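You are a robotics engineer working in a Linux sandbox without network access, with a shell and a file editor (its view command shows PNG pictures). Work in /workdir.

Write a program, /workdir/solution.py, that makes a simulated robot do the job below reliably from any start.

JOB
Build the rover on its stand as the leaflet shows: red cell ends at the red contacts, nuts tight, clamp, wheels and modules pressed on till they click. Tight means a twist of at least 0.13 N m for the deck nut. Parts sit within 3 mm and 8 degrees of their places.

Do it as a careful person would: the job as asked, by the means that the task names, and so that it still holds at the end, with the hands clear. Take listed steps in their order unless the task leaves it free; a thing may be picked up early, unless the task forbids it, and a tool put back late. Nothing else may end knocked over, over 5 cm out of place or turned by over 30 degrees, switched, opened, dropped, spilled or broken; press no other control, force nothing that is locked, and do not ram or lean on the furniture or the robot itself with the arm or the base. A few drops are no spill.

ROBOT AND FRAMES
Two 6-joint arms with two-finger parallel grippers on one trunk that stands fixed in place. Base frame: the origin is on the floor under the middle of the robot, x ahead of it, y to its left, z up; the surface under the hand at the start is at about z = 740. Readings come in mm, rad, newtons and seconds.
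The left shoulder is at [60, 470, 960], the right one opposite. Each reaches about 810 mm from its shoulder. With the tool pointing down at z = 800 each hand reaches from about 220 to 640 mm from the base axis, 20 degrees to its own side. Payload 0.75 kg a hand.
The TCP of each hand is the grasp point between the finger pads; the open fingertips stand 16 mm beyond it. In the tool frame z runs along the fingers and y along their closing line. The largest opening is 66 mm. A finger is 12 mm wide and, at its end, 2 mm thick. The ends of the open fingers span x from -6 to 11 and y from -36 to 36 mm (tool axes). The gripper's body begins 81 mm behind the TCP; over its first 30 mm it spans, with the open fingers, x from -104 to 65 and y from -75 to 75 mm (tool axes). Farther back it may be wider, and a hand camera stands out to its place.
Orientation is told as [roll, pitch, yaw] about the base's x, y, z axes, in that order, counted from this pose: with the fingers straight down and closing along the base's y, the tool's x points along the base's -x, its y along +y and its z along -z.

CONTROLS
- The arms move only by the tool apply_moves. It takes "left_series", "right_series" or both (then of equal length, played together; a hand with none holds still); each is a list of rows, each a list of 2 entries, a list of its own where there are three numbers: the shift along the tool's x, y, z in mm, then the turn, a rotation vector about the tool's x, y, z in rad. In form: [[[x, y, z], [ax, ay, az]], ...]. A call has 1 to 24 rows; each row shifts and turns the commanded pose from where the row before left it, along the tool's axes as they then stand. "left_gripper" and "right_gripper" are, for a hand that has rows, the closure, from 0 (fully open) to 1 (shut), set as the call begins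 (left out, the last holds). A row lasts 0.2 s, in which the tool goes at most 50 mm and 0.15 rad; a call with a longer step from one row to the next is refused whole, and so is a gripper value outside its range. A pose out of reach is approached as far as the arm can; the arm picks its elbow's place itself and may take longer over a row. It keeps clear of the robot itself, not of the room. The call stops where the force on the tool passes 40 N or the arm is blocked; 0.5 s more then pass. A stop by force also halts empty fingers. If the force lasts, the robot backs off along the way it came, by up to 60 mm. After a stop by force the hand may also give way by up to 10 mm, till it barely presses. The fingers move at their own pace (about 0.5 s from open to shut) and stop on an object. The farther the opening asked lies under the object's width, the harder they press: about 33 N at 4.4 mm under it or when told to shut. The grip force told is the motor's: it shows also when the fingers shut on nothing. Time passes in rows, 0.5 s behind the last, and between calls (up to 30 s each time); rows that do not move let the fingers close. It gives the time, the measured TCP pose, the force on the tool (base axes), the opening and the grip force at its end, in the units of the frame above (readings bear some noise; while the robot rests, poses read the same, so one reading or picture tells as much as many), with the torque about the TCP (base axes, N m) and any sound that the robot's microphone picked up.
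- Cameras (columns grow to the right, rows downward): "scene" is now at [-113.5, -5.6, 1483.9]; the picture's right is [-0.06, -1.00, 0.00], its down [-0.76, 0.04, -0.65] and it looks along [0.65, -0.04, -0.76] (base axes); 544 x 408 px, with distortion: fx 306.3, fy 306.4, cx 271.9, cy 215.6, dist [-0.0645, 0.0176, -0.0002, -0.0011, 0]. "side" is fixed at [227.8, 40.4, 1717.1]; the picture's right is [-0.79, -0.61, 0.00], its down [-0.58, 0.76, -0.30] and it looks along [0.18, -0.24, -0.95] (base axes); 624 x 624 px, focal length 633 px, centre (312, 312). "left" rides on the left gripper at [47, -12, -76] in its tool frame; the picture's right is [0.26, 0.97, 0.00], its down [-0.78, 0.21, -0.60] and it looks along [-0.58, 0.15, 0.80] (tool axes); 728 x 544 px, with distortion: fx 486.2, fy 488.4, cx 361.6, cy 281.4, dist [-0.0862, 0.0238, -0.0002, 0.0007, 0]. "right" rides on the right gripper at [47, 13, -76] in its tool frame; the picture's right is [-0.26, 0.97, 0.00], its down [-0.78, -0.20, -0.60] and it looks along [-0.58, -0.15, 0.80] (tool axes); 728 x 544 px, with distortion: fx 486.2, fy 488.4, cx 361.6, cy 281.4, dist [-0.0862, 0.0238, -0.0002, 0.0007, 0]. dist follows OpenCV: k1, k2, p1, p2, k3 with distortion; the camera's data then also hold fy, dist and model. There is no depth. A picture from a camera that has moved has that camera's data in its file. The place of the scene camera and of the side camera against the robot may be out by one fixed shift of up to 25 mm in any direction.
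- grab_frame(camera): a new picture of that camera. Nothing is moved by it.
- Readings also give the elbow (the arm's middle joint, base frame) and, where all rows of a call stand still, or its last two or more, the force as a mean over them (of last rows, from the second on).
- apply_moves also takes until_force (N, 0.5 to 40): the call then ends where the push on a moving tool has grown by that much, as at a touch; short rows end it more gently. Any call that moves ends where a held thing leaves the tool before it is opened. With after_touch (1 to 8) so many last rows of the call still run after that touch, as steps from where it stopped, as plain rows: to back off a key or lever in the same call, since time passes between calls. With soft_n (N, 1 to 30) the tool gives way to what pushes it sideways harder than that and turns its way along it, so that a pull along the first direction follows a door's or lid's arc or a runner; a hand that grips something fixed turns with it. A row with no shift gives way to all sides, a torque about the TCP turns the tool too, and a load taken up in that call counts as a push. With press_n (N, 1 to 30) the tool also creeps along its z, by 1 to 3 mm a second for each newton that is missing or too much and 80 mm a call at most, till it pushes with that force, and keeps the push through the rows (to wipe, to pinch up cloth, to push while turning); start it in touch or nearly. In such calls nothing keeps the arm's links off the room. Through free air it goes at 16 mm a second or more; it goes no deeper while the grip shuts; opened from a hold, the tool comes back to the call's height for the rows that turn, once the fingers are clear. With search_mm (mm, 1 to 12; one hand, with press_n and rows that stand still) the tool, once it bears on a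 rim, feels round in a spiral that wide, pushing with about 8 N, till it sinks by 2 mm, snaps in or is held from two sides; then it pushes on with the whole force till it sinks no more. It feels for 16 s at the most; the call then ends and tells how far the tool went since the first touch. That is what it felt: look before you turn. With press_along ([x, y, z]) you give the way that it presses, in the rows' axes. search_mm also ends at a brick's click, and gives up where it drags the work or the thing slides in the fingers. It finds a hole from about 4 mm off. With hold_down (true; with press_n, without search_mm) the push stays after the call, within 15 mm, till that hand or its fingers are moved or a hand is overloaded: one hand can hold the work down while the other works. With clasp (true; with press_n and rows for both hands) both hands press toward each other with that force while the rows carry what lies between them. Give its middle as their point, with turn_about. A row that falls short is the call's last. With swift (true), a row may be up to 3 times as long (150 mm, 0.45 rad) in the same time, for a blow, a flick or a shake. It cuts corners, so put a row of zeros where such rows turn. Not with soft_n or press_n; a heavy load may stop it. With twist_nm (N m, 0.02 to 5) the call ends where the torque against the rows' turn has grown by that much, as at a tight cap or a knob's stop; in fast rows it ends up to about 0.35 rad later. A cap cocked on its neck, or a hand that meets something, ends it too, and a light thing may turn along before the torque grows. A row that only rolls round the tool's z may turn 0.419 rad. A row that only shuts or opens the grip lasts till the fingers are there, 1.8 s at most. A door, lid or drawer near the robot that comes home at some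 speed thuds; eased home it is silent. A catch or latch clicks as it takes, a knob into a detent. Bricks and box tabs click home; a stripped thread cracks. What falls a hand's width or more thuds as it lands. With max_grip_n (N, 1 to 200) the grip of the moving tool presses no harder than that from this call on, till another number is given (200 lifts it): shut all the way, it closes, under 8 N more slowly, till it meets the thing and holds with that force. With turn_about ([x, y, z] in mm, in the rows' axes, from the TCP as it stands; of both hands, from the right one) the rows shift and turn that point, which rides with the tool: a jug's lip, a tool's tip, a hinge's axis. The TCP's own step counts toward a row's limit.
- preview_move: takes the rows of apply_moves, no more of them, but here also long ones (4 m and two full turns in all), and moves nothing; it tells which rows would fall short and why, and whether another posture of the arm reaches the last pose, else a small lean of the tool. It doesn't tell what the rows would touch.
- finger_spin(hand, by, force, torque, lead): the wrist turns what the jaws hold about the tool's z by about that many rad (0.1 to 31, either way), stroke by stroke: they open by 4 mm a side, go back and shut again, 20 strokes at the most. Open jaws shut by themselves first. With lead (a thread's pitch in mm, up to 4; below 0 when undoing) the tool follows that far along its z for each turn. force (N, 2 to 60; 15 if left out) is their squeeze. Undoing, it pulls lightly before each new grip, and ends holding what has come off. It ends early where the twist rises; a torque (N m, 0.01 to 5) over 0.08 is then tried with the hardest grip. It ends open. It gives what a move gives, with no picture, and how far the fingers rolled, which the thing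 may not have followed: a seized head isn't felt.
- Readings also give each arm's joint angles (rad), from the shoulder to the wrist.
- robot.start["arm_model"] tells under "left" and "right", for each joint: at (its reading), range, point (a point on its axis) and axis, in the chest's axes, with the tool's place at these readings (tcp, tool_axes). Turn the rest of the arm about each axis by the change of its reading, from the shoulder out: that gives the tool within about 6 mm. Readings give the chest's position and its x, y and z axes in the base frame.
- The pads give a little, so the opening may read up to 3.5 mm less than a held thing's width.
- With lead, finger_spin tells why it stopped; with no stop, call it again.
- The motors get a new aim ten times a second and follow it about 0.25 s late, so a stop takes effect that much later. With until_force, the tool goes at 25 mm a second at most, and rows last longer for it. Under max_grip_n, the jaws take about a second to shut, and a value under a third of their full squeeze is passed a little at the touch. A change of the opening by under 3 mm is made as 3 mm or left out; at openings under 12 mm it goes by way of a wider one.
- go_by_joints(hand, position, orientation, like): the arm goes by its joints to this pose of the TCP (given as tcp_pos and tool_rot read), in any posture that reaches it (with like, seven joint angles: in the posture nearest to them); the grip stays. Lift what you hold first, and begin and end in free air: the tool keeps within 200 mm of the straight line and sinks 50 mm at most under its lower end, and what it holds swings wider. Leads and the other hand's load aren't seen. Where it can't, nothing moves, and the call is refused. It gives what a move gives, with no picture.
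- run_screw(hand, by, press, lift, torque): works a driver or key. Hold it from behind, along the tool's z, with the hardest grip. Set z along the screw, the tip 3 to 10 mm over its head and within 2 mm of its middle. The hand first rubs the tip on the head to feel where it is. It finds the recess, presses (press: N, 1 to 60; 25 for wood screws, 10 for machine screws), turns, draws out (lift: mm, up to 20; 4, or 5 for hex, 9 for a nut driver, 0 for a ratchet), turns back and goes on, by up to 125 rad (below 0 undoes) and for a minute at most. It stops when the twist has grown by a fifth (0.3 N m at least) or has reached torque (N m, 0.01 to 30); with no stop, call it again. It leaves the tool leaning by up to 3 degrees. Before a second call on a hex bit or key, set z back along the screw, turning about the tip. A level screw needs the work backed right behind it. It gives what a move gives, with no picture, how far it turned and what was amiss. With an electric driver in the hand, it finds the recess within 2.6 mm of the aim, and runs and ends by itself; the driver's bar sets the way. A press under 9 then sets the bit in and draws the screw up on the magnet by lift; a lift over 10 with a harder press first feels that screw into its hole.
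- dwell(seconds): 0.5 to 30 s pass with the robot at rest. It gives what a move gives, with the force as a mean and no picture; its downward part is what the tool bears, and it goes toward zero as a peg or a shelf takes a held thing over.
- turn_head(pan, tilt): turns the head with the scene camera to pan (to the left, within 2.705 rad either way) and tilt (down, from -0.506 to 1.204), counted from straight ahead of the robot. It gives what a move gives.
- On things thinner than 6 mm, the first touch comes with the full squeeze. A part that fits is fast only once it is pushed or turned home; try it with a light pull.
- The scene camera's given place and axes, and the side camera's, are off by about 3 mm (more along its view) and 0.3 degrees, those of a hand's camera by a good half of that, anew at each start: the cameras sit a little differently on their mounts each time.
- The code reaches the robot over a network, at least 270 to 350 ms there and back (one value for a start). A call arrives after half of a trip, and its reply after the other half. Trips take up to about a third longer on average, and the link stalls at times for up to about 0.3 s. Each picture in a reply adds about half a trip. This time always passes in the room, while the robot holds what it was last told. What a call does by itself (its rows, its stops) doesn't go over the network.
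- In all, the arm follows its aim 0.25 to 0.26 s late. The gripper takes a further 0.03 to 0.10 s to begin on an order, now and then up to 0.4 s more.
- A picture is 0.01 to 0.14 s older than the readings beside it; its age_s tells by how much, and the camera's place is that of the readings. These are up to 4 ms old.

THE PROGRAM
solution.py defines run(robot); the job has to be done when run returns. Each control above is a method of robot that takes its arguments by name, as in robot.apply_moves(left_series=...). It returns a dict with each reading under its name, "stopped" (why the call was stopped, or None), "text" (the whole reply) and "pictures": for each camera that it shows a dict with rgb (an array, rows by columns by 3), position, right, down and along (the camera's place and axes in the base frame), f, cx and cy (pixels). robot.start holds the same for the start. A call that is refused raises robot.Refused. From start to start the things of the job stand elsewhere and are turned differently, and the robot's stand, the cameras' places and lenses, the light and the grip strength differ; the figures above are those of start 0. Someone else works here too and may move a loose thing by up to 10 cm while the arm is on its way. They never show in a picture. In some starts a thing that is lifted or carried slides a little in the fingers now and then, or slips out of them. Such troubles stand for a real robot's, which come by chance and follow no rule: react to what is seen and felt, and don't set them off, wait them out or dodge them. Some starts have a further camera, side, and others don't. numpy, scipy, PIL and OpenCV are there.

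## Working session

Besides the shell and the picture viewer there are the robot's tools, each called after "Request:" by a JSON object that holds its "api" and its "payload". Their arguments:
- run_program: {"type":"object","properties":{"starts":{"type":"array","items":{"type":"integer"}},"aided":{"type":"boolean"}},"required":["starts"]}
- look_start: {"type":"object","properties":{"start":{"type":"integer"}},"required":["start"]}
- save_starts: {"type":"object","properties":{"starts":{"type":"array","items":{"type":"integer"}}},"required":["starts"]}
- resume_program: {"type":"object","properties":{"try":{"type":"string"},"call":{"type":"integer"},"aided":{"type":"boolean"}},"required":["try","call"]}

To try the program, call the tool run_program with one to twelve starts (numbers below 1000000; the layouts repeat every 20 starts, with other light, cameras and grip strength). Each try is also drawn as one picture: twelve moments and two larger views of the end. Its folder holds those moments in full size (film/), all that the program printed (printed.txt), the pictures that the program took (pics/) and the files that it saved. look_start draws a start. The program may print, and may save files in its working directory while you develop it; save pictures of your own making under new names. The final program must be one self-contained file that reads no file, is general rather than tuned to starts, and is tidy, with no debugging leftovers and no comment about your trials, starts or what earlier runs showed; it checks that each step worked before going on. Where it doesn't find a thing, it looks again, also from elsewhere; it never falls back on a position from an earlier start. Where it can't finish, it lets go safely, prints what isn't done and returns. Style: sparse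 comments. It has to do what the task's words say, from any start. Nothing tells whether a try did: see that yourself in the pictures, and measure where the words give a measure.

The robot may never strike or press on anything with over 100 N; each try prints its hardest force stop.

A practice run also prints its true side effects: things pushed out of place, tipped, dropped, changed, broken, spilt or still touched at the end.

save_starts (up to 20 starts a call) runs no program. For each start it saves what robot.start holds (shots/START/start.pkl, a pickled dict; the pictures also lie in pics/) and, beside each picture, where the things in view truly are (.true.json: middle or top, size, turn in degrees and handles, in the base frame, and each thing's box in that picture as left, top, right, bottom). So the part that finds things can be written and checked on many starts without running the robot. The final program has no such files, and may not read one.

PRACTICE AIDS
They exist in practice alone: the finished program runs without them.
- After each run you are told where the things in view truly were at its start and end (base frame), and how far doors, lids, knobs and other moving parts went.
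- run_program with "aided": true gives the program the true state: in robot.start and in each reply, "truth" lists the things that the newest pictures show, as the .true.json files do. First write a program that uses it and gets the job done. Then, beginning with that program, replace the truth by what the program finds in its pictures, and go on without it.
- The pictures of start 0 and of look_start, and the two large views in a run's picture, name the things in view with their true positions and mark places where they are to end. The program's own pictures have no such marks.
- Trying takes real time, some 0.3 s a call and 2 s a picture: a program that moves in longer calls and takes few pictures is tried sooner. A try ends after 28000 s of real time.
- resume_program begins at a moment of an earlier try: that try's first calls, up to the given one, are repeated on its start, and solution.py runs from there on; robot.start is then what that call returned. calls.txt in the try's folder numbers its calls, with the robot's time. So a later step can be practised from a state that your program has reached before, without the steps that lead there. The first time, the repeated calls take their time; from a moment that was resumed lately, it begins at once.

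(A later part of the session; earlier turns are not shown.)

```bash
cd /workdir && cat src/i_work.py
```

```text
# ---------------------------------------------------------------- handling parts

feel_load_fits = []
THREAD, LEAD = 5., .8 / 2 / PI


class Moved(Trouble):
    """A part is not where it was taken to be."""


class Seat:
    """A part's place on its host (None: the chassis).

    The part comes in against `way`. Its `tip` may first touch `entry` mm before its place, and it is past all rims
    `inside` mm before it. It is pushed with up to `push` N, at a `slant` that keeps the rover from tipping. The
    `mark` is what it goes onto, as seen from the place. A nut stands `proud` by the thread still to be run down.
    """

    def __init__(self, kind, T, entry, tip, push, host=None, mark=None, way=EZ, slant=0 * EZ, inside=None):
        self.kind, self.T, self.entry, self.tip, self.push = kind, T, entry, tip, push
        self.host, self.mark, self.way, self.slant = host, mark, way, slant
        self.clicks, self.inside = push > 20, inside or max(entry - 2.5, .8)
        self.empty()

    def empty(self):
        self.part, self.done, self.proud = None, False, THREAD * (self.kind is NUT)


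class Handler(Bench):
    """Takes parts up and lays them down."""

    def __init__(self, rig):
        super().__init__(rig)
        self.shunned = []

    def steer(self, hand, tool, point=(0, 0, 10), way=EZ, levers=(15, 15), free=True, force=0 * EZ):
        """One small move toward a tool pose; errors along a way count less."""
        R = hand.base[:3, :3]
        along = np.outer(way @ R, way @ R)
        across = np.eye(3) - along
        weights = block_diag(across + .4 * along, levers[0] * across + levers[1] * along)
        hand.arm.nudge(hand.joints(tool), point, weights, free, force @ R)

    def glide(self, hand, tool, pace=12., free=True):
        """A straight move at an easy pace."""
        here, before = hand.tool(), hand.arm.q
        parts = np.linspace(0, 1, 2 + int(norm(tool[:3, 3] - here[:3, 3]) / 15))[1:]
        hand.arm.slide([hand.joints(blend(here, tool, f)) for f in parts], pace)
        if free:
            hand.arm.learn(before, True)

    def opening(self, part, tool, width):
        """A wide opening that still clears the things around."""
        relief = self.relief(part)
        for gap in (16, 12, 9, 7):
            if crowding(relief, tool[None], width, min(width + gap + 1, WIDEST))[0] < 0:
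                return min(width + gap, WIDEST)
        return width + 5

    def back_off(self, hand, distance=45.):
        here = hand.tool()
        for lean in (0, .5, 1):
            tool = shifted(here, unit(-here[:3, 2] + lean * EZ) * distance)
            if strain(hand, tool[None])[0] < np.inf:
                return self.glide(hand, tool, 15., False)
        self.glide(hand, here @ pose([0, 0, -15]), free=False)

    def lose(self, part, views=()):
        """Forgets where a part is and looks for it."""
        self.parts.remove(part)
        self.search_near(part.kind, part.T[:3, 3], views)
        raise Moved(f'the {part.kind.name} was not where it should be')

    def approach(self, hand, part, G, width):
        """Brings the hand near a grasp, with two looks on the way. It opens to at least a width."""
        planned = part.T
        self.use(hand)
        if hand.arm.width < WIDEST - 3:
            hand.arm.open_to(WIDEST, 1)
        for back in (min(part.kind.girth / 4, 14) + 65, 32):
            tool = part.T @ G @ pose([0, 0, -back])
            if back > 40:
                self.go(hand, tool if strain(hand, tool[None])[0] < np.inf else part.T @ G @ pose([0, 0, -40]))
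            else:
                if crowding(self.relief(part), tool[None], WIDEST, WIDEST, 1)[0] > -2:
                    hand.arm.open_to(width, 1)
                self.glide(hand, tool, 20.)
            view = self.look(hand)
            if part.seat or part is self.chassis:
                continue
            if not self.review(part, view):
                self.shunned.append(part.T @ G)
                self.back_off(hand)
                self.lose(part, [view])
            distance, turn = part.kind.off(part.T, planned)
            if distance > 6 or turn > .15:
                self.back_off(hand, 25)
                raise Moved(f'the {part.kind.name} lay otherwise')

    def seize(self, hand, part, g, twist=0.):
        """Shuts the fingers on a part. One that lies askew to them by a twist is squared as they close."""
        grasps, arm = grasps_of(part.kind), hand.arm
        G = inv(part.T) @ spun(part.T @ grasps.poses[g], twist, apply(part.T, grasps.middle[g]))
        width, least = grasps.width[g], gape(grasps.width[g], twist)
        self.approach(hand, part, G, max(least, width + 16))
        tool = part.T @ G
        if crowding(self.relief(part), tool[None], width, width + 4)[0] > 1.5:
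            self.shunned.append(tool)
            raise Moved(f'no room round the {part.kind.name}')
        arm.open_to(self.opening(part, tool, least - 5), 1)
        self.glide(hand, tool @ pose([0, 0, -13]))
        for back in (8, 3.5, 0, 0, 0):
            if back or norm(change(hand.tool(), tool)[:3]) > .9:
                self.steer(hand, tool @ pose([0, 0, -back]), way=tool[:3, 2])
        note('at grasp', change(hand.tool(), tool), arm.force)
        arm.open_to(0, 4, max_grip_n=200)
        note('width', arm.width, width)
        if not width - 5 < arm.width < width + 2:
            arm.open_to(max(arm.width, width) + 10)
            self.back_off(hand)
            self.shunned.append(tool)
            if part.seat or part is self.chassis:
                raise Moved(f'the {part.kind.name} was not caught')
            self.lose(part)

    def take_up(self, hand, part, g, twist=0.):
        """Grips a part and notes how it sits in the hand, squared and centred by the fingers."""
        self.seize(hand, part, g, twist)
        middle, closing, width = part.kind.pinches[grasps_of(part.kind).pinch[g]]
        grip = inv(hand.tool()) @ part.T
        R, centre = grip[:3, :3], apply(grip, middle)
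        across = EY - R[:, 2] * R[1, 2] if part.kind.round or part.kind is DECK else R @ closing * np.sign(R[1] @ closing)
        R = swing(across, EY) @ R
        hand.load, hand.pinch = part, (centre * [1, 0, 1], width)
        hand.grip = hand.first_grip = pose(centre * [1, 0, 1] - R @ middle, R)

    def pick(self, part, move):
        hand, part.T = move.hand, move.start
        self.take_up(hand, part, move.grasp, move.twist)
        P = apply(part.T, part.kind.shape.points)
        self.glide(hand, shifted(hand.tool(), EZ * max(25, (self.relief().under(P, 3) - P[:, 2]).max() + 10)), 8., False)

    def feel_load(self, hand, view):
        """Finds in a view how the held part sits; it may have slid down between the fingers."""
        part, tool, width = hand.load, hand.tool(), hand.arm.width
        if width < hand.pinch[1] - 6:
            raise Stopped(f'the {part.kind.name} has left the fingers')
        gap = view.project(apply(tool, list(itertools.product((-6, 14), around(0, width / 2), (-6, 20)))))
        cv2.fillConvexPoly(view.free, cv2.convexHull(gap.astype(np.int32)), 1)
        others = self.finder.fixed + self.bodies(part) + [(jaws(round(width)), tool)]
        A = adjoint(inv(hand.first_grip) @ pose(hand.pinch[0]))
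        tight, loose = spread([.6, .9, .6], [.006, .015, .006]), spread([3, 1, 3], [.012, .12, .012])
        firm, *slid = (Fit(part.kind.shape, shifted(tool @ hand.first_grip, -drop * EZ), A @ cov @ A.T, [view], others, worth=60)
                       for drop, cov in ((0, tight), (0, loose), (5, loose), (10, loose), (15, loose)))
        feel_load_fits[:] = [firm, *slid]
        slid = max(slid, key=lambda fit: fit.share - 4 / (fit.count + 1))
        note('load', firm.count, '%.2f %.2f' % (firm.share, slid.share), *[np.linalg.solve(A, change(tool @ hand.first_grip, f.T)) * [1, 1, 1, 1e3, 1e3, 1e3] for f in (firm, slid)])
        if slid.share - 4 / (slid.count + 1) > max(1.2 * firm.share + .04, .2):
            firm, hand.first_grip = slid, inv(tool) @ slid.T
        hand.grip = inv(tool) @ firm.T

    def release(self, hand):
        part = hand.load
        part.T, part.views, hand.load = hand.held, [], None
        hand.arm.ease(wait=3, width=self.opening(part, hand.tool(), hand.pinch[1] - 2))
        self.back_off(hand, 40 + part.kind.girth / 4)
        hand.arm.open_to(WIDEST, 1)

    def set_down(self, hand, T):
        """Lays the held part down, to take it anew."""
        part = hand.load
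        self.go(hand, shifted(T, 28 * EZ) @ inv(hand.grip), 35.)
        self.feel_load(hand, self.look(hand))
        tool = T @ inv(hand.grip)
        self.glide(hand, shifted(tool, 8 * EZ))
        for height in (4, 1, -1.5):
            self.steer(hand, shifted(tool, height * EZ), free=height > 2)
        hand.arm.ease()
        self.release(hand)
        view = self.look(hand)
        if not self.review(part, view):
            self.lose(part, [view])

    def plan(self, part, goal, lift=30 * EZ, without=None):
        m = plan_carry(self.hands, self.relief(part, without), part.kind, part.T, goal, lift, self.shunned)
        note('plan', part.kind.name, *((m.hand.arm.name, m.final, plan_carry.note, m.twist, (m.start @ (G := grasps_of(part.kind).poses[m.grasp]))[:3, 2], (m.end @ G)[:3, 2], m.end[:3, 3], G[:3, 3]) if m else ()))
        return m

    def park(self, part):
        """Lays a part that is in the way on a free spot of the mat."""
        relief, kind = self.relief(), part.kind
        turns = [rz(yaw) @ kind.levelled(part.T)[:3, :3] for yaw in (0, .8, -.8, 1.6)]
        for spot in parking_spots(relief, kind, [part.T[:3, 3]]):
            for T in laid(relief, kind, spot, turns)[:1]:
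                if move := self.plan(part, T):
                    self.pick(part, move)
                    return self.set_down(move.hand, move.end)
        raise Trouble(f'the {kind.name} is in the way')

    def hold_in_place(self, part, way, hands=None):
        """The hand and the grasp that are best to push a part along a way."""
        grasps = grasps_of(part.kind)
        options = [(hand, *grasps.costs(hand, part.T, self.relief(part), way)) for hand in hands or self.hands]
        hand, costs, poses = min(options, key=lambda o: (o[1] + grasps.cost + grasps.weak).min())
        g = (costs + grasps.cost + grasps.weak).argmin()
        if costs[g] + grasps.weak[g] == np.inf:
            raise Trouble(f'no grasp reaches the {part.kind.name}')
        part.T = poses[g]
        return hand, g

    def haul(self, distance):
        """Slides the station part of a distance along x, by the foot of one of the chassis's front studs.

        An arm is strong only along its own reach, so it goes on a slant. The other arm then makes up for that.
        """
        aside, force, off = -self.active.drift()[1, 3], 0., np.zeros(3)
        way = np.array([np.sign(distance), .5 if aside < 4 else -.5, 0])
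        length = min(abs(distance), max(abs(distance) / 2 + abs(aside), 20))
        hand, g = self.hold_in_place(self.chassis, length * way, [self.hands[int(way[0] * way[1] > 0)]])
        self.seize(hand, self.chassis, g)
        arm, start = hand.arm, hand.tool()
        with suppress(Stopped):
            while abs(off[0]) < length - 2 and force < 45 and np.abs(arm.command - arm.q).max() < .11 and arm.width > 1.5:
                self.steer(hand, shifted(start, off + 4 * way), way=unit(way), free=False, force=force * way[0] * EX)
                before, off = off, (hand.tool() - start)[:3, 3] * [1, 1, 0]
                force += np.clip(3.5 - (off - before) @ unit(way), -1, 2.5)
                note('  haul', force, (hand.tool() - start)[:3, 3], change(start, hand.tool())[3:], arm.force, arm.width, (arm.command - arm.order_for(arm.q)) * 1e3, arm.torque)
            arm.ease()
        for each in self.hands:
            each.base = shifted(each.base, -off)
            each.unsettle(8.)
        arm.open_to(16)
        self.back_off(hand, 55)
        for each in sorted(self.hands, key=lambda h: h is not hand):
            self.find_station(each)
        self.finder.table = hand.drift()
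        note('hauled', *[change(ORIGIN, h.drift()) for h in self.hands])
```

```bash
cd /workdir && cat src/j_build.py; cat exp/r1.py; cat exp/dev.py
```

```text
# ---------------------------------------------------------------- fitting parts

class Fitter(Handler):
    """Puts parts into their seats."""

    def __init__(self, rig):
        super().__init__(rig)
        self.planned, self.heard = None, 0

    def goal(self, seat):
        return (seat.host.part if seat.host else self.chassis).T @ shifted(seat.T, seat.proud * EZ)

    def sense(self, hand, seat):
        """One look at a seat and at the held part."""
        view = self.look(hand)
        if view.amiss:
            raise Stopped('the rover is not seen on its stand')
        if seat.mark and not seat.part:
            goal, others = self.goal(seat), self.bodies(self.chassis, seat.host and seat.host.part)
            fit = Fit(seat.mark, goal, world_spread(goal, [.5, .5, .1], .001), [view], others, worth=40)
            note('mark', fit.count, '%.2f' % fit.share, fit.T[:3, 3] - goal[:3, 3])
            if fit.count > 12 and fit.share > .3:
                seat.T = seat.T @ pose(change(goal, fit.T)[:3])
        if hand.load:
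            self.feel_load(hand, view)
        return view

    def over(self, hand, seat, height, aside=0.):
        """The tool pose that holds the part over its seat."""
        goal = seat.kind.nearest(self.goal(seat), self.planned)
        return shifted(goal, seat.way * height + aside) @ inv(hand.grip)

    def tip(self, hand, seat):
        """The held part's tip in the tool's frame, its height over its place, and how far aside it is."""
        goal = seat.kind.nearest(self.goal(seat), hand.held)
        tip = -seat.tip * seat.way @ goal[:3, :3]
        off = apply(hand.held, tip) - apply(goal, tip)
        return apply(hand.grip, tip), off @ seat.way, off - seat.way * (off @ seat.way)

    def line_up(self, hand, seat, height, aside=0., free=True, force=0 * EZ):
        size = seat.kind.size
        self.steer(hand, self.over(hand, seat, height, aside), self.tip(hand, seat)[0], seat.way,
                   (.6 * size, 3 if seat.kind.round else size), free, force)
        note('  to %.1f' % height, '%.1f' % norm(force), '%.2f' % self.tip(hand, seat)[1], self.tip(hand, seat)[2], hand.arm.force)
        return self.tip(hand, seat)[1]

    def enter(self, hand, seat):
        """Brings the held part past the rims of its seat, feeling round in a spiral where it lands on one."""
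        self.line_up(hand, seat, seat.entry + 6.5)
        self.sense(hand, seat)
        for over in (4, 1.7, -.5, -3):
            height = self.line_up(hand, seat, max(seat.entry + over, -.3), free=over > 1)
        u, k = unit(np.cross(seat.way, EX)), 0
        v = np.cross(seat.way, u)
        for _ in range(26):
            if height < seat.inside or k > 17:
                break
            aside = (u * np.cos(2.4 * k) + v * np.sin(2.4 * k)) * .45 * np.sqrt(k)
            force = (unit(aside - self.tip(hand, seat)[2]) - seat.way) * min(k / 2, 1.5)
            before, height = height, self.line_up(hand, seat, height - (1.5 if k else 2), aside, False, force)
            if before - height < .9:
                k += 1
                if k % 6 == 0:
                    self.sense(hand, seat)
                    height = self.tip(hand, seat)[1]
        return height < seat.inside

    def latched(self):
        return self.rig.catches[self.heard:][-1:] == [1]

    def home(self, hand, seat, slack):
        return self.latched() if seat.clicks else self.tip(hand, seat)[1] < slack

    def drive(self, hand, seat):
        """Pushes an entered part on, harder and harder, till it is home or goes no farther."""
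        _, height, aside = self.tip(hand, seat)
        force, push = 0., seat.slant - seat.way
        if height > 14:
            self.glide(hand, self.over(hand, seat, 7), 6., False)
            height = self.tip(hand, seat)[1]
        while force < 2 * seat.push and height > -7 and norm(self.tip(hand, seat)[2]) < 5:
            if self.home(hand, seat, .8) or force and hand.base[:3, :3] @ hand.arm.force @ seat.way > seat.push:
                break
            before, advance = height, np.clip(height + .3, 1, 3)
            try:
                height = self.line_up(hand, seat, height - advance, aside / 2, False, force * push)
            except Stopped:
                break
            if before - height < .3 * advance or height < 0:
                force += max(1.5, seat.push / 7)
        hand.arm.ease(5 * self.latched() * push @ hand.base[:3, :3])
        if not self.latched():
            self.sense(hand, seat)
        note('seated', self.latched(), self.tip(hand, seat)[1:], hand.arm.force)
        return self.home(hand, seat, 1.7)

    def insert(self, hand, seat):
        """Puts the held part into its seat; draws it out and tries anew while it doesn't go home."""
        self.go(hand, self.over(hand, seat, seat.entry + 24) @ pose([-10 * (seat.kind is NUT), 0, 0]), 35.)
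        self.heard, width = len(self.rig.catches), hand.pinch[1]
        for _ in range(3):
            self.sense(hand, seat)
            tool = self.over(hand, seat, 0)[None]
            if strain(hand, tool, -.02)[0] == np.inf or crowding(self.relief(), tool, width, width)[0] > 3:
                note('awkward', strain(hand, tool, -.02), crowding(self.relief(), tool, width, width))
                return False
            self.glide(hand, self.over(hand, seat, seat.entry + 10))
            if self.enter(hand, seat) and (self.drive(hand, seat) or self.drive(hand, seat)) or self.latched():
                return True
            self.glide(hand, shifted(hand.tool(), seat.way * (seat.entry + 18 - self.tip(hand, seat)[1])), 6., False)
        return False

    def press(self, seat):
        """Presses a part that lies in its seat on till it clicks."""
        hand, g = self.hold_in_place(seat.part, 20 * seat.way)
        self.planned, self.heard = seat.part.T, len(self.rig.catches)
        self.take_up(hand, seat.part, g)
        self.drive(hand, seat)
        self.release(hand)
        self.recheck(hand, seat)
        return self.latched()

    def inspect(self, hand, seat, part):
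        """Whether a part that was let go lies in its seat."""
        view, kind = self.sense(hand, seat), part.kind
        goal = kind.nearest(self.goal(seat), part.T)
        others = self.finder.fixed + self.bodies(part)
        fits = [Fit(kind.shape, T, world_spread(T, shift, turn), [view], others)
                for T, shift, turn in ((goal, [.5, .5, .3], .01), (part.T, 2., .06))]
        note('inspect', *[(f.count, round(f.share, 2), change(goal, f.T) * [1, 1, 1, 1e3, 1e3, 1e3]) for f in fits])
        fit = fits[int(fits[1].score > 1.3 * fits[0].score + 5)]
        part.T = fit.T
        distance, turn = kind.off(fit.T, goal)
        return fit.share > .18 and distance < 2.5 and turn < .12

    def recheck(self, hand, seat):
        """Looks at a seat, if need be from other sides too; empties it if its part is not seen in it."""
        part = seat.part
        for k in range(3):
            if k:
                hand = self.turn_to(self.goal(seat)[:3, 3], 170, along=unit(rz(2.5 * k) @ [.35, 0, -1] - seat.way))
            if self.inspect(hand, seat, part):
                return
        seat.empty()
        part.seat = None
        self.lose(part)

    def stroke(self, hand, tools, grip):
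        """Turns a nut along the tool poses and goes back; tells the twist that the wrist has felt."""
        arm, pad = hand.arm, (PAD_X, 0, 13)

        def stray(tool):
            return norm(apply(hand.tool(), pad) - apply(tool, pad))
        for _ in range(4):
            if stray(tools[0]) > 1.1:
                self.steer(hand, tools[0], pad)
        path = [hand.joints(T) for T in tools]
        arm.slide(path[1:], 10., wait=5, width=0, max_grip_n=grip)
        twist, held = arm.torque[5] / tools[0][2, 2], stray(tools[-1]) < 6 and 18.5 < arm.width < 24
        note('stroke', len(tools) - 1, grip, apply(hand.tool(), pad) - apply(tools[-1], pad), 'twist %.3f w %.1f' % (twist, arm.width), arm.force)
        if not held:
            arm.open_to(34)
            raise Stopped('the fingers came off the nut')
        arm.slide(path[-2::-1], 10., wait=3, width=29)
        return twist

    def screw_down(self, seat):
        """Runs a nut down with a light grip. Then tightens it in short strokes, till a firm grip slips on it."""
        part = seat.part
        hand, tools = plan_stroke(self.hands, self.relief(part), self.goal(seat)[:3, 3] - seat.proud * EZ)
        note('stroke plan', hand.arm.name, len(tools), tools[0][:3, 2])
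        self.use(hand)
        hand.arm.open_to(WIDEST, 1)
        self.go(hand, pose(self.goal(seat)[:3, 3] + 30 * EZ) @ tools[0])
        self.gauge(hand, seat)
        tools = pose(self.goal(seat)[:3, 3] - seat.proud * EZ) @ tools
        hand.arm.open_to(29, 1)
        self.glide(hand, shifted(tools[0], (seat.proud + 7) * EZ))
        self.glide(hand, shifted(tools[0], seat.proud * EZ), 5.)
        while seat.proud > .25:
            heights = [h for h in seat.proud - LEAD * STRIDE * np.arange(len(tools)) if h > .2]
            self.stroke(hand, [shifted(T, EZ * max(h - 1, 0)) for T, h in zip(tools, heights)], 8)
            seat.proud, part.T = heights[-1], self.goal(seat)
        twists = []
        while len(twists) < 24 and (len(twists) < 6 or np.median(twists[-3:]) < .15):
            twists.append(self.stroke(hand, tools[:5], 23))
        seat.proud, part.T = 0., self.goal(seat)
        self.back_off(hand, 35)
        hand.arm.open_to(WIDEST, 1)
        self.gauge(hand, seat)
        seat.done = not seat.proud and np.median(twists[-3:]) > .1

    def gauge(self, hand, seat):
        """Sees that a nut is on its stud, and about as high as reckoned."""
        part, goal = seat.part, self.goal(seat)
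        fit = Fit(NUT.shape, goal, world_spread(goal, [.4, .4, 2], .01), [self.look(hand)], self.finder.fixed + self.bodies(part))
        higher = fit.T[2, 3] - goal[2, 3]
        note('gauge', fit.count, '%.2f' % fit.share, fit.T[:3, 3] - goal[:3, 3])
        if fit.share < .2:
            self.recheck(hand, seat)
            raise Moved('the nut was not seen from there')
        if abs(higher) > 2:
            seat.proud = float(np.clip(seat.proud + higher - 1, 0, THREAD))


# ---------------------------------------------------------------- the job

SPAN, LEFT_OFF = 675., 44.


class Builder(Fitter):
    def __init__(self, rig):
        super().__init__(rig)
        self.seats, self.stuck = seats(), None

    def see_face(self, wheel):
        """A wheel's hub can only be told from its cap in a view from the side."""
        centre, axis = wheel.T[:3, 3], wheel.T[:3, 2]
        if all(abs(unit(v.T[:3, 3] - centre) @ axis) < .5 or norm(v.T[:3, 3] - centre) > 260 for v in wheel.views):
            view = self.look(self.turn_to(centre, 190, along=unit(-axis * np.sign(axis @ centre) - EZ)))
            if not self.review(wheel, view):
                self.lose(wheel, [view])

    def recover(self):
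        """Frees a hand that was stopped; puts back what it holds, or looks for what it has lost."""
        hand, way, self.stuck = self.active, self.stuck, None
        part = hand.load
        if part and not part.seat and hand.arm.width > hand.pinch[1] - 6:
            near = self.planned is not None and norm(hand.held[:3, 3] - self.planned[:3, 3]) < 25
            self.glide(hand, shifted(hand.tool(), 25 * (way if near else EZ)), 8., False)
            return self.set_down(hand, part.T)
        if part:
            part.T, hand.load = hand.held, None
        hand.arm.open_to(max(hand.arm.width, 20) + 6)
        self.back_off(hand, 30)
        if part and not part.seat:
            self.lose(part)

    def persist(self, step_, done, way=EZ, tries=12):
        """Takes a step again and again, recovering from its troubles, till it is done."""
        self.shunned = []
        for _ in range(tries):
            try:
                if self.stuck is not None:
                    self.recover()
                if not done():
                    step_()
            except (Trouble, np.linalg.LinAlgError) as why:
                print(f'Once more: {why}.')
                note('TROUBLE', why)
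                self.stuck = way if isinstance(why, Stopped) or self.active.load else None
            if done() and self.stuck is None:
                return True
        return False

    def choose(self, seat):
        """The nearest part that can be brought to a seat, and the plan for it. Clears the way if there is none."""
        goal, lift = self.goal(seat), seat.way * (seat.entry + 24)
        if all(p.seat for p in self.parts if p.kind is seat.kind):
            self.survey(seat.kind)
        loose = sorted([p for p in self.parts if not p.seat], key=lambda p: norm(p.T[:3, 3] - goal[:3, 3]))
        spares = [p for p in loose if p.kind is seat.kind]
        if not spares:
            raise Trouble(f'no {seat.kind.name} is to be seen')
        for part in spares:
            if part.kind is WHEEL:
                self.see_face(part)
            if move := self.plan(part, goal, lift):
                return part, move
        for part, other in itertools.product(spares, loose):
            near = min(norm(other.T[:3, 3] - T[:3, 3]) for T in (part.T, goal)) < other.kind.size + 80
            if other is not part and near and self.plan(part, goal, lift, other):
                self.park(other)
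                raise Moved(f'the {other.kind.name} was in the way')
        self.lose(spares[0])

    def bring(self, seat):
        """Moves a part one step on toward a seat."""
        part, move = self.choose(seat)
        hand, self.planned = move.hand, move.end
        self.pick(part, move)
        if not move.final:
            return self.set_down(hand, move.end)
        if not self.insert(hand, seat):
            self.shunned.append(move.start @ grasps_of(part.kind).poses[move.grasp])
            return self.set_down(hand, move.start)
        seat.part, part.seat = part, seat
        self.release(hand)
        self.recheck(hand, seat)
        seat.done = self.latched() if seat.clicks else not seat.proud
        if part.kind is DECK:
            self.top = part
        self.finder.ground = Relief([(MAT, ORIGIN)] + self.bodies(*[p for p in self.parts if not p.seat]))

    def advance(self, seat):
        if not seat.part:
            self.bring(seat)
        elif seat.kind is NUT:
            self.screw_down(seat)
        elif seat.clicks:
            seat.done = self.press(seat)
        else:
            self.recheck(self.turn_to(self.goal(seat)[:3, 3], 170), seat)
            seat.done = True

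    def fill(self, seat):
        if not self.persist(lambda: self.advance(seat), lambda: seat.done, seat.way):
            raise Trouble(f'the {seat.kind.name} could not be fitted')
        note('DONE', seat.kind.name)

    def audit(self):
        """While more catches were heard to let go than to take again, presses the clicked parts on once more."""
        clicked = [seat for seat in self.seats if seat.clicks and seat.done]
        for seat in clicked[::-1]:
            self.persist(lambda: self.press(seat), lambda: sum(self.rig.catches) >= len(clicked), seat.way, 1)

    def overreach(self):
        """How far the station has to come nearer till the arms reach all over the chassis with ease."""
        far = np.array([(*at, 0) for at in STUDS[:2]] + [(60, 40, 0), (60, -40, 0)])
        for d in range(0, 100, 4):
            if np.min([norm((far - d * EX - hand.shoulder)[:, :2]) for hand in self.hands], 0).max() < SPAN - 10 * (d > 0):
                break
        return d

    def draw_near(self):
        """Clears the strip before the station and pulls it nearer."""
        for part in self.parts:
            P = apply(part.T, part.kind.shape.hull)
            if P[:, 2].min() < -2 and P[:, 0].min() < MAT_X[0] and np.abs(P[:, 1]).min() < MAT_Y + 15:
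                return self.park(part)
        self.haul(-self.overreach())

    def offset(self):
        return norm(self.active.drift()[:2, 3])

    def push_back(self):
        self.haul(self.offset() - LEFT_OFF + 5)

    def move_station(self, step_, done):
        """Moves the station unless it stands well already, and then looks where the loose parts have got to."""
        if not done():
            self.persist(step_, done)
            self.parts = [part for part in self.parts if part.seat]
            self.survey()

    def build(self):
        self.begin()
        self.move_station(self.draw_near, lambda: not self.overreach())
        for seat in self.seats:
            if seat is self.seats[9]:
                self.move_station(self.push_back, lambda: self.offset() < LEFT_OFF)
            self.fill(seat)
            self.audit()


def seats():
    """The places of all parts, in the leaflet's order."""
    shaft = Shape(rod((0, 0), (-2.3, 9.5), 3, WHITE) + rod((0, 0), (8.2, 15.5), 4.9, YELLOW), bevel=.8)
    motors = [Seat(MOTOR, pose([44, 40 * s, 35.1], rx(PI * (s > 0))), 13, 11, 8, inside=3.) for s in BOTH]
    clamp = Seat(CLAMP, pose([44.05, 0, 51.1]), 6.5, 5, 32)
    wheels = [Seat(WHEEL, pose([0, -25.5, 0], rx(-PI / 2)), 10.3, 8, 30, motor, shaft, s * EY, -.3 * EZ)
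              for s, motor in zip(BOTH, motors)]
    cells = [Seat(CELL, pose([x, 0, 33.1], rx(-red * PI / 2)), 15, 9, 9) for x, red in CELL_SEATS.items()]
    spacers = [Seat(SPACER, pose([*at, 41.1]), 42.5, 17, 5, mark=Shape(stud((0, 0), 41.1))) for at in STUDS]
    deck = Seat(DECK, pose([0, 0, 60.1]), 8.5, 2, 8)
    nuts = [Seat(NUT, pose([*at, 68.1]), 2.2, 8, 3, mark=Shape(stud((0, 0), 68.1 + THREAD))) for at in STUDS]
    modules = [Seat(kind, pose(at), entry, at[2], 32, deck, slant=.25 * EX * (kind is RANGE)) for kind, at, entry in (
        (CONTROLLER, (43, 0, 13.5), 4.4), (DRIVER, (-9, 33, 13.5), 4.4), (SOUNDER, (-9, -34, 11.5), 5),
        (RANGE, (-57.6, 0, 25), 5.9))]
    return [*motors, clamp, *wheels, *cells, *spacers, deck, *nuts, *modules]
def run(robot):
    try:
        w, cfg = session(robot, Builder); S = w.seats
        for i in cfg.get('steps', range(20)):
            if i == 0 and w.overreach():
                note('overreach', w.overreach()); w.move_station(w.draw_near, lambda: not w.overreach()); save(w, S, 'h')
            if i == 9: w.move_station(w.push_back, lambda: w.offset() < LEFT_OFF)
            try: w.fill(S[i]); w.audit()
            except Trouble as e:
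                note('GAVE UP', e)
                if not cfg.get('goon'): break
            save(w, S, i)
        for h in w.hands: w.rest(h)
    except Exception: note(traceback.format_exc())


import os, pickle, time, traceback, json
np.set_printoptions(precision=2, suppress=True, linewidth=220)
_T0 = time.time(); _OUT = open('out.txt', 'w') if 'runs' in os.getcwd() else None; _N = [0, 0]
def note(*a): print('%3d' % _N[0], *a, file=_OUT, flush=True)
_NAMED = {k: v for k, v in globals().items() if isinstance(v, (Kind, Shape))}
_NAMED.update({k + '.shape': v.shape for k, v in _NAMED.items() if isinstance(v, Kind)})
class _P(pickle.Pickler):
    def persistent_id(self, o):
        if isinstance(o, _Spy): return 'robot'
        if isinstance(o, Finder): return 'finder'
        if isinstance(o, type) and o.__name__ in globals(): return 'class ' + o.__name__
        for k, v in _NAMED.items():
            if v is o: return k
class _U(pickle.Unpickler):
    def persistent_load(self, k):
        if k == 'robot': return self.robot
        if k == 'finder': return Finder()
        return globals()[k[6:]] if k.startswith('class ') else _NAMED[k]
class _Spy:
    def __init__(self, robot): self.r = robot; self.start = robot.start; self.Refused = robot.Refused; self.truth = None
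    def __getattr__(self, name):
        def f(**k):
            r = getattr(self.r, name)(**k); _N[0] += 1
            if name == 'grab_frame': self.truth = r.get('truth')
            if r.get('stopped') or 'heard' in r['text']: note('  >>', name, r.get('stopped'), [l for l in r['text'].splitlines() if 'heard' in l])
            odd = [l for l in r['text'].splitlines() if re.search('short|measured|reach|could|block', l)]
            if odd and not r.get('stopped'): note('  ?>', odd)
            return r
        return f
def save(w, S, tag):
    w._relief = (None, None); w._table = w.finder.table
    with open('state_%s.pkl' % tag, 'wb') as f: _P(f).dump((w, S, _N[0]))
    note('== saved', tag, 'call', _N[0], 'real %.0f' % (time.time() - _T0), 'cpu %.0f' % time.process_time())
_look = Bench.look
def _logged(self, hand, first=False):
    v = _look(self, hand, first); f = v.__dict__.pop('fit')
    if self.parts or f[0].share < .45: note('    look', *['%d %.2f' % (g.count, g.share) for g in f], change(ORIGIN, self.chassis.T) * [1, 1, 1, 1e3, 1e3, 1e3])
    v.call = _N[0]
    with open('views.log', 'ab') as o: pickle.dump(dict(call=_N[0], hand=hand.arm.name, T=v.T, tool=hand.tool(), width=hand.arm.width, load=hand.load and (hand.load.kind.name, hand.held), parts=[(p.kind.name, p.T, bool(p.seat)) for p in self.parts if p is not hand.load], truth=self.rig.robot.truth, base=hand.base, chassis=self.chassis.T, mount=hand.mount), o)
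    return v
Bench.look = _logged
def session(robot, cls):
    spy = _Spy(robot); cfg = json.load(open('/workdir/exp/cfg.json'))
    if cfg.get('resume'):
        u = _U(open('/workdir/runs/%s/state_%s.pkl' % tuple(cfg['resume']), 'rb')); u.robot = spy; w, S, _N[0] = u.load()
        w.finder.table = getattr(w, '_table', ORIGIN)
        w.finder.ground = Relief([(MAT, ORIGIN)] + w.bodies(*[p for p in w.parts if not p.seat]))
        for old, new in zip(S, seats()):
            for k in ('entry', 'tip', 'push', 'slant', 'inside'): setattr(old, k, getattr(new, k))
    else:
        w = cls(Rig(spy)); S = w.seats; w.begin()
        for p in w.parts: note(p.kind.name, '%.2f' % p.merit, p.T[:3, 3], p.T[2, :3])
        note('missing', [k.name for k in w.missing()]); save(w, S, 's')
    return w, cfg
```

```bash
cd /workdir && cat src/f_world.py
```

```text
# ---------------------------------------------------------------- what is known of the bench

FINGER_HULLS = ([(x, y, 19.5) for x in (-3, 7.5) for y in (0, 2)] + [(x, y, -45) for x in (-17, 19.5) for y in (3, 32)],
                [(x, y, z) for x, z in ((18, -31), (41.5, -64), (-20, -62), (-15, -31)) for y in (3, 40)])


class Hand:
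    """An arm as it truly stands in the station's frame.

    A Kalman filter learns from the arm's pictures where its base stands, how its camera is mounted, and how its
    joints differ from their readings: by an offset, by the load and by the angle. The rest is a passing error.
    """
    BASE, PASSING, MOUNT, OFFSET, LOAD, GAIN = range(6)
    MIDDLE = np.array([0, .8, 1, 0, 1.3, 0])
    REST = spread(.15, .0008)

    def __init__(self, arm, picture, base):
        self.arm, self.side, self.base = arm, arm.side, base
        self.told_mount = inv(arm.tool(arm.q)) @ View(picture).T
        self.errors, self.seen_at = np.zeros((6, 6)), arm.q
        self.cov = block_diag(spread([15, 15, 6], [.008, .008, .03]), self.REST, spread([1.2, 1.2, 1.8], .003),
                              spread(.02, .045), spread(.002, .002), spread(.002, .002))
        self.load = self.grip = self.first_grip = self.pinch = self.anchor = None
        self.idle = arm.joints(pose([270, 440 * arm.side, 1030], DOWN))[0]

    def bend(self, q):
        e = self.errors
        return e[self.OFFSET] + e[self.LOAD] * self.arm.weight_torque(q) + e[self.GAIN] * (q - self.MIDDLE)

    def tool(self, q=None):
        q = self.arm.q if q is None else q
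        return self.base @ self.arm.tool(q + self.bend(q)) @ step(self.errors[self.PASSING])

    @property
    def mount(self):
        return self.told_mount @ step(self.errors[self.MOUNT])

    def joints(self, T):
        ideal = self.arm.joints(inv(self.base) @ T @ inv(step(self.errors[self.PASSING])))[0]
        return ideal - self.bend(ideal - self.bend(ideal))

    @property
    def shoulder(self):
        return apply(self.base, self.arm.shoulder)

    @property
    def held(self):
        return self.tool() @ self.grip

    def view(self, picture):
        view = View(picture)
        q = self.arm.q = self.arm.joints(view.T @ inv(self.told_mount))[0]
        keep = np.exp(-np.abs(q - self.seen_at) @ LEVER / 150)
        fade = np.repeat([1, keep, 1, 1, 1, 1], 6)
        self.errors[self.PASSING] *= keep
        self.cov *= np.outer(fade, fade)
        self.cov[6:12, 6:12] += (1.1 - keep ** 2) * self.REST
        view.T, self.seen_at = self.tool() @ self.mount, q
        for hull, side in itertools.product(FINGER_HULLS, BOTH):
            P = (np.array(hull) + [0, self.arm.width / 2, 0]) * [1, side, 1]
            P = (P[:, None, None] + (P[:, None] - P[:, None, None]) * np.linspace(0, 1, 8)[:, None]).reshape(-1, 3)
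            outline_ = cv2.convexHull(np.clip(view.pixel(apply(inv(self.mount), P)), -9000, 9000).astype(np.int32))
            cv2.fillConvexPoly(view.free, outline_, 0)
            cv2.polylines(view.free, [outline_], True, 0, 14)
        return view

    def effects(self):
        """How each error moves the station as the camera sees it."""
        q, tool = self.arm.q, self.tool()
        J = adjoint(self.base) @ self.arm.jacobian(q + self.bend(q), np.zeros(3))
        return -np.hstack([np.eye(6), adjoint(tool), adjoint(tool @ self.mount), J,
                           J * self.arm.weight_torque(q), J * (q - self.MIDDLE)])

    def doubt(self):
        H = self.effects()
        return H @ self.cov @ H.T

    def learn(self, view, station, info):
        H, S = self.effects(), self.doubt()
        gain, camera = self.cov @ H.T @ np.linalg.inv(S), inv(station) @ view.T
        self.cov -= gain @ (S - np.linalg.inv(np.linalg.inv(S) + info)) @ gain.T
        for _ in range(3):
            self.errors += (gain @ change(np.eye(4), self.tool() @ self.mount @ inv(camera))).reshape(6, 6)
            self.base, self.errors[self.BASE] = step(self.errors[self.BASE]) @ self.base, 0
        view.T = self.tool() @ self.mount

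    def drift(self):
        """The level motion of the table against the station since the anchor, joint angles and their tool pose, was set."""
        now, then = self.tool(self.anchor[0]), self.anchor[1]
        turn = rz(heading((now @ inv(then))[:, 0]))
        return pose((now[:3, 3] - turn @ then[:3, 3]) * [1, 1, 0], turn)

    def unsettle(self, shift):
        """Allows for the station having slid."""
        self.cov[:6, :6] += sliding(shift, 200)


@lru_cache(maxsize=60)
def heights(shape, placed):
    """Lowest corner and cells of a placed shape's height map, at 1 mm."""
    T = np.frombuffer(placed).reshape(4, 4)
    P, scene = apply(T, shape.hull), Scene([(shape, T)])
    low = np.maximum(np.floor(P[:, :2].min(0)), Relief.CORNER).astype(int)
    size = np.maximum(np.minimum(np.ceil(P[:, :2].max(0)) + 1, Relief.CORNER + Relief.SIZE).astype(int) - low, 1)
    cells, eye = np.c_[np.indices(size).reshape(2, -1).T + low, np.zeros(size.prod())], np.array([0, 0, 1e6])
    z = []
    for chunk in np.array_split(unit(cells - eye), 1 + len(cells) // 8000):
        reach, which, _ = scene.cast(eye, chunk)
        z.append(np.where(which >= 0, eye[2] + reach * chunk[:, 2], TABLE_Z))
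    return low - Relief.CORNER, np.concatenate(z).reshape(size).astype(np.float32)


class Relief:
    """The height of the highest thing over each spot of the bench, and within some distances of it."""
    CORNER, SIZE = np.array([-380, -600]), np.array([720, 1200])
    WIDENED = (0, 1, 3, 6, 11, 17)

    def __init__(self, bodies):
        z = np.full(self.SIZE, TABLE_Z, np.float32)
        for shape, T in bodies:
            (i, j), patch = heights(shape, T.tobytes())
            window = z[i:i + patch.shape[0], j:j + patch.shape[1]]
            np.maximum(window, patch[:window.shape[0], :window.shape[1]], out=window)
        layers = [z]
        for r in np.diff(self.WIDENED):
            layers.append(cv2.dilate(layers[-1], (norm(np.indices((2 * r + 1,) * 2).T - r) < r + .3).astype(np.uint8)))
        self.layers = np.array(layers)

    def under(self, P, layer=0):
        i, j = (np.clip((P[..., k] - self.CORNER[k] + .5).astype(int), 0, self.SIZE[k] - 1) for k in (0, 1))
        return self.layers[layer, i, j]

    def dropped(self, shape, T):
        P = apply(T, shape.points)
        return shifted(T, EZ * (self.under(P) - P[:, 2]).max())


class Part:
    def __init__(self, kind, T, views=()):
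        self.kind, self.T, self.views = kind, T, list(views)
        self.merit = self.weight = 0.
        self.seat = None

    @property
    def body(self):
        return self.kind.shape, self.T


def world_spread(T, shift, turn):
    """Covariance, in a pose's own axes, of shifts and turns along the station's axes."""
    A = adjoint(pose(R=T[:3, :3].T))
    return A @ spread(shift, turn) @ A.T


class Finder:
    """Finds loose parts in pictures: by colour, then by colour patterns, then by edges."""
    CELL, LEAST, FAINT = 4, .2, .09

    def __init__(self):
        self.table, self.ground = ORIGIN, Relief([(STATION, ORIGIN)])

    @property
    def fixed(self):
        return [(MAT, ORIGIN), (TABLE, self.table), (STAND, ORIGIN)]

    def prepare(self, view, bodies):
        """Evens out a picture's light, and notes how well the known things explain it."""
        size = view.free.shape[1] // self.CELL, view.free.shape[0] // self.CELL
        uv = np.indices(size).T.reshape(-1, 2) * self.CELL + (self.CELL - 1) / 2
        scene, rays = Scene(self.fixed + bodies), view.rays(uv)
        reach, which, normal = scene.cast(view.T[:3, 3], rays)
        expected = tones(shaded(scene, which, normal)).reshape(*size[::-1], 3)
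        seen = tones(cv2.resize(view.rgb, size, interpolation=cv2.INTER_AREA))
        view.spots = (view.T[:3, 3] + rays * reach[:, None]).reshape(expected.shape).astype(np.float32)
        x, y, z = np.moveaxis(apply(inv(self.table), view.spots), -1, 0)
        inside = ((x > -198) | (np.abs(z) < 1)) & (np.abs(y) < 455) & (x < 150 + 45 * (y < -250))
        view.inside = inside & view.shows(uv).reshape(inside.shape)
        plain = view.inside & (normal[:, 2] > .9).reshape(inside.shape) & (expected[..., 0] > 4.3)
        light = np.median((seen - expected)[plain], 0) * np.ones_like(seen) if plain.any() else 0 * seen
        for blur in (40, 14):
            weight = (plain * np.exp(-2 * misfit(seen - light, expected)))[..., None].astype(np.float32)
            smooth = cv2.GaussianBlur(np.dstack([(seen - expected - light) * weight, weight]), (0, 0), blur)
            light = light + smooth[..., :3] / (smooth[..., 3:] + .02)
        gain = np.exp(-light @ np.linalg.inv(TONES).T).astype(np.float32)
        view.gain, view.coarse = gain, tones(cv2.resize(view.rgb, size, interpolation=cv2.INTER_AREA) * gain)
        near = [np.roll(expected, shift, axis) for shift in (-1, 0, 1) for axis in (0, 1)]
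        odd = (np.min([misfit(view.coarse, e, .045, .3, .09) for e in near], 0) * view.inside).astype(np.float32)
        view.unexplained = cv2.morphologyEx(np.minimum(odd, 2.5), cv2.MORPH_OPEN, np.ones((3, 3)))

    def explain(self, view, part):
        uv = view.project(apply(part.T, part.kind.shape.hull)) / self.CELL
        hull = cv2.convexHull(np.clip(uv, -999, 999).astype(np.int32))
        cv2.fillConvexPoly(view.unexplained, hull, 0)
        cv2.polylines(view.unexplained, [hull], True, 0, 3)

    def evidence(self, view, P, expected):
        """How much better the given tones explain a picture at some points than the known things do."""
        uv = view.project(P)
        small = (uv + .5) / self.CELL - .5
        gain = sample(view.gain, small)
        unlike = unlikeness(tones(sample(view.rgb, uv) * gain), expected, 240 * gain)
        return np.maximum(sample(view.unexplained, small) - unlike, -.8) * view.shows(uv)

    def hints(self, kind, view):
        """Strengths and places of the patches that have a kind's colour."""
        like = np.min([unlikeness(view.coarse, np.array(kind.colour) * f, 240 * view.gain) for f in (1, .6)], 0)
        gain = np.maximum(view.unexplained - like, -.3) * view.inside
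        width = kind.girth * view.focal[0] / self.CELL / max(view.T[2, 3], 100)
        gain = cv2.GaussianBlur(gain.astype(np.float32), (0, 0), width * .3)
        peaks = (gain == cv2.dilate(gain, np.ones((int(width) | 1,) * 2))) & (gain > .2) & view.inside
        P = view.spots[peaks]
        up = view.T[:3, 3] - P
        return zip(gain[peaks], P + up / up[:, 2:] * min(kind.girth * .6, 18))

    def guesses(self, kind, view, place):
        """The resting poses near a place whose colours suit a picture best."""
        eye, found = view.T[:3, 3], []
        grid = np.c_[np.indices((5, 5)).reshape(2, -1).T - 2, np.zeros(25)] * kind.size
        leans = [np.eye(3)]
        for out, edge in ((EX, MAT_X[1]), (-EX, -MAT_X[0]), (EY, MAT_Y), (-EY, MAT_Y)):
            if -6 < place @ out - edge < kind.size + 4:
                leans += [rotation(np.cross(EZ, out) * a) for a in (.35, .7) if a * kind.girth < 18]
        for (n, rest), lean in itertools.product(enumerate(kind.rests), leans):
            for yaw in np.arange(1 if kind.round and abs(rest[2]) > .99 else 24) * PI / 12:
                if n and lean[2, 2] < 1 and kind.rests[n][2] < .99:
                    break
                T = pose(place, lean @ rz(yaw) @ swing(rest, EZ))
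                for _ in range(2):
                    T = self.ground.dropped(kind.shape, T)
                    T = pose(eye + (place - eye) * (T[2, 3] - eye[2]) / (place[2] - eye[2]), T[:3, :3])
                P, expected, area = skin(kind.shape, T, eye, 13)
                shift = np.zeros(3)
                for pitch in (.35, .12, .04)[:2 + (kind.size > 40)]:
                    score = self.evidence(view, P + (shift + grid * pitch)[:, None], expected).sum(1) * area
                    shift = shift + grid[score.argmax()] * pitch
                found.append((score.max() * (1 - .05 * n), n, shifted(T, shift)))
        found.sort(key=lambda f: -f[0])
        chosen = []
        for score, n, T in found:
            if score > .6 * found[0][0] and all(kind.off(T, other)[1] > .33 for _, other in chosen):
                if sum(m == n for m, _ in chosen) < 3:
                    chosen.append((n, self.ground.dropped(kind.shape, T)))
        return chosen[:6]

    def settle(self, kind, T, views, bodies, shift=3., turn=.15):
        """Fits a lying part; one that may lie flat is taken to."""
        others = self.fixed + bodies
        loose = Fit(kind.shape, T, spread(shift, turn), views, others, most=400)
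        flat = kind.levelled(loose.T)
        sunk = self.ground.dropped(kind.shape, flat)
        lies = abs(sunk[2, 3] - flat[2, 3]) < 3 + 3 * (len(views) == 1)
        if lies:
            eye = views[-1].T[:3, 3]
            flat[:3, 3] = eye + (flat[:3, 3] - eye) * (sunk[2, 3] - eye[2]) / (flat[2, 3] - eye[2])
        tight = Fit(kind.shape, flat, world_spread(flat, [1.5, 1.5, .15 if lies else 2], [.003, .003, .1]), views,
                    others, most=400)
        return tight if tight.score > .9 * loose.score - 3 else loose

    def showing(self, kind, T, views, most=3):
        """The views that show a pose best, from different sides."""
        P = apply(T, kind.shape.hull)
        worth = {v: v.shows(v.project(P)).mean() ** 2 / norm(v.T[:3, 3] - T[:3, 3]) for v in views
                 if v.shows(v.project(P)).mean() > .4}
        chosen = []
        while worth and len(chosen) < most:
            chosen.append(max(worth, key=worth.get))
            sight = chosen[-1].T[:3, 3] - T[:3, 3]
            worth = {v: w * min(1, angle(v.T[:3, 3] - T[:3, 3], sight) / .4) for v, w in worth.items() if v not in chosen}
        return chosen[::-1]

    def rate(self, kind, fit, views):
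        """A part as fitted, with how well its edges and colours agree with the pictures."""
        skins = [skin(kind.shape, fit.T, v.T[:3, 3], 24) for v in views]
        gains = [self.evidence(v, P, expected) for v, (P, expected, _) in zip(views, skins)]
        part, gain = Part(kind, fit.T, views), np.concatenate(gains)
        part.merit = fit.share * np.clip(gain.sum() / max(np.count_nonzero(gain), 1), 0, 1.5) * (fit.count > 20)
        part.weight = fit.share ** 2 * sum(g.sum() * s[2] for g, s in zip(gains, skins)) / len(views) * (fit.count > 20)
        return part

    def identify(self, kind, view, place, views, bodies):
        """The likeliest part of a kind near a place."""
        best, used = Part(kind, pose(place)), []
        while view not in used and len(used) < 2:
            used.append(view)
            for n, T in self.guesses(kind, view, place):
                chosen = self.showing(kind, T, views) or [view]
                part = self.rate(kind, self.settle(kind, T, chosen, bodies), chosen)
                part.weight *= 1 - .05 * n
                best = max(best, part, key=lambda p: p.weight)
            if best.merit > self.LEAST:
                place = apply(best.T, (kind.shape.hull.min(0) + kind.shape.hull.max(0)) / 2)
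                view = ([v for v in best.views if v not in used] or [view])[-1]
        return best

    def search(self, kind, count, views, bodies, least, tries=5):
        """Up to so many parts of a kind that the known things don't account for."""
        hints = sorted([(s, P, v) for v in views for s, P in self.hints(kind, v)], key=lambda h: -h[0])
        tried, found, parts = [], [], []
        known = [Part(kind, T) for shape, T in bodies if shape is kind.shape]
        for strength, place, view in hints:
            sure = [p for p in found if p.merit > .6]
            if len(sure) >= count or len(tried) >= count + tries:
                break
            if all(norm(place - p.T[:3, 3]) > kind.size + 3 for p in sure + known) and sum(norm(place - p) < 14 for p in tried) < 2:
                tried.append(place)
                found.append(self.identify(kind, view, place, views, bodies))
        for part in sorted([p for p in found if p.merit > least], key=lambda p: -p.merit):
            if len(parts) < count and all(norm(part.T[:3, 3] - p.T[:3, 3]) > .9 * kind.girth for p in parts + known):
                parts.append(part)
                for view in views:
                    self.explain(view, part)
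        return parts
```

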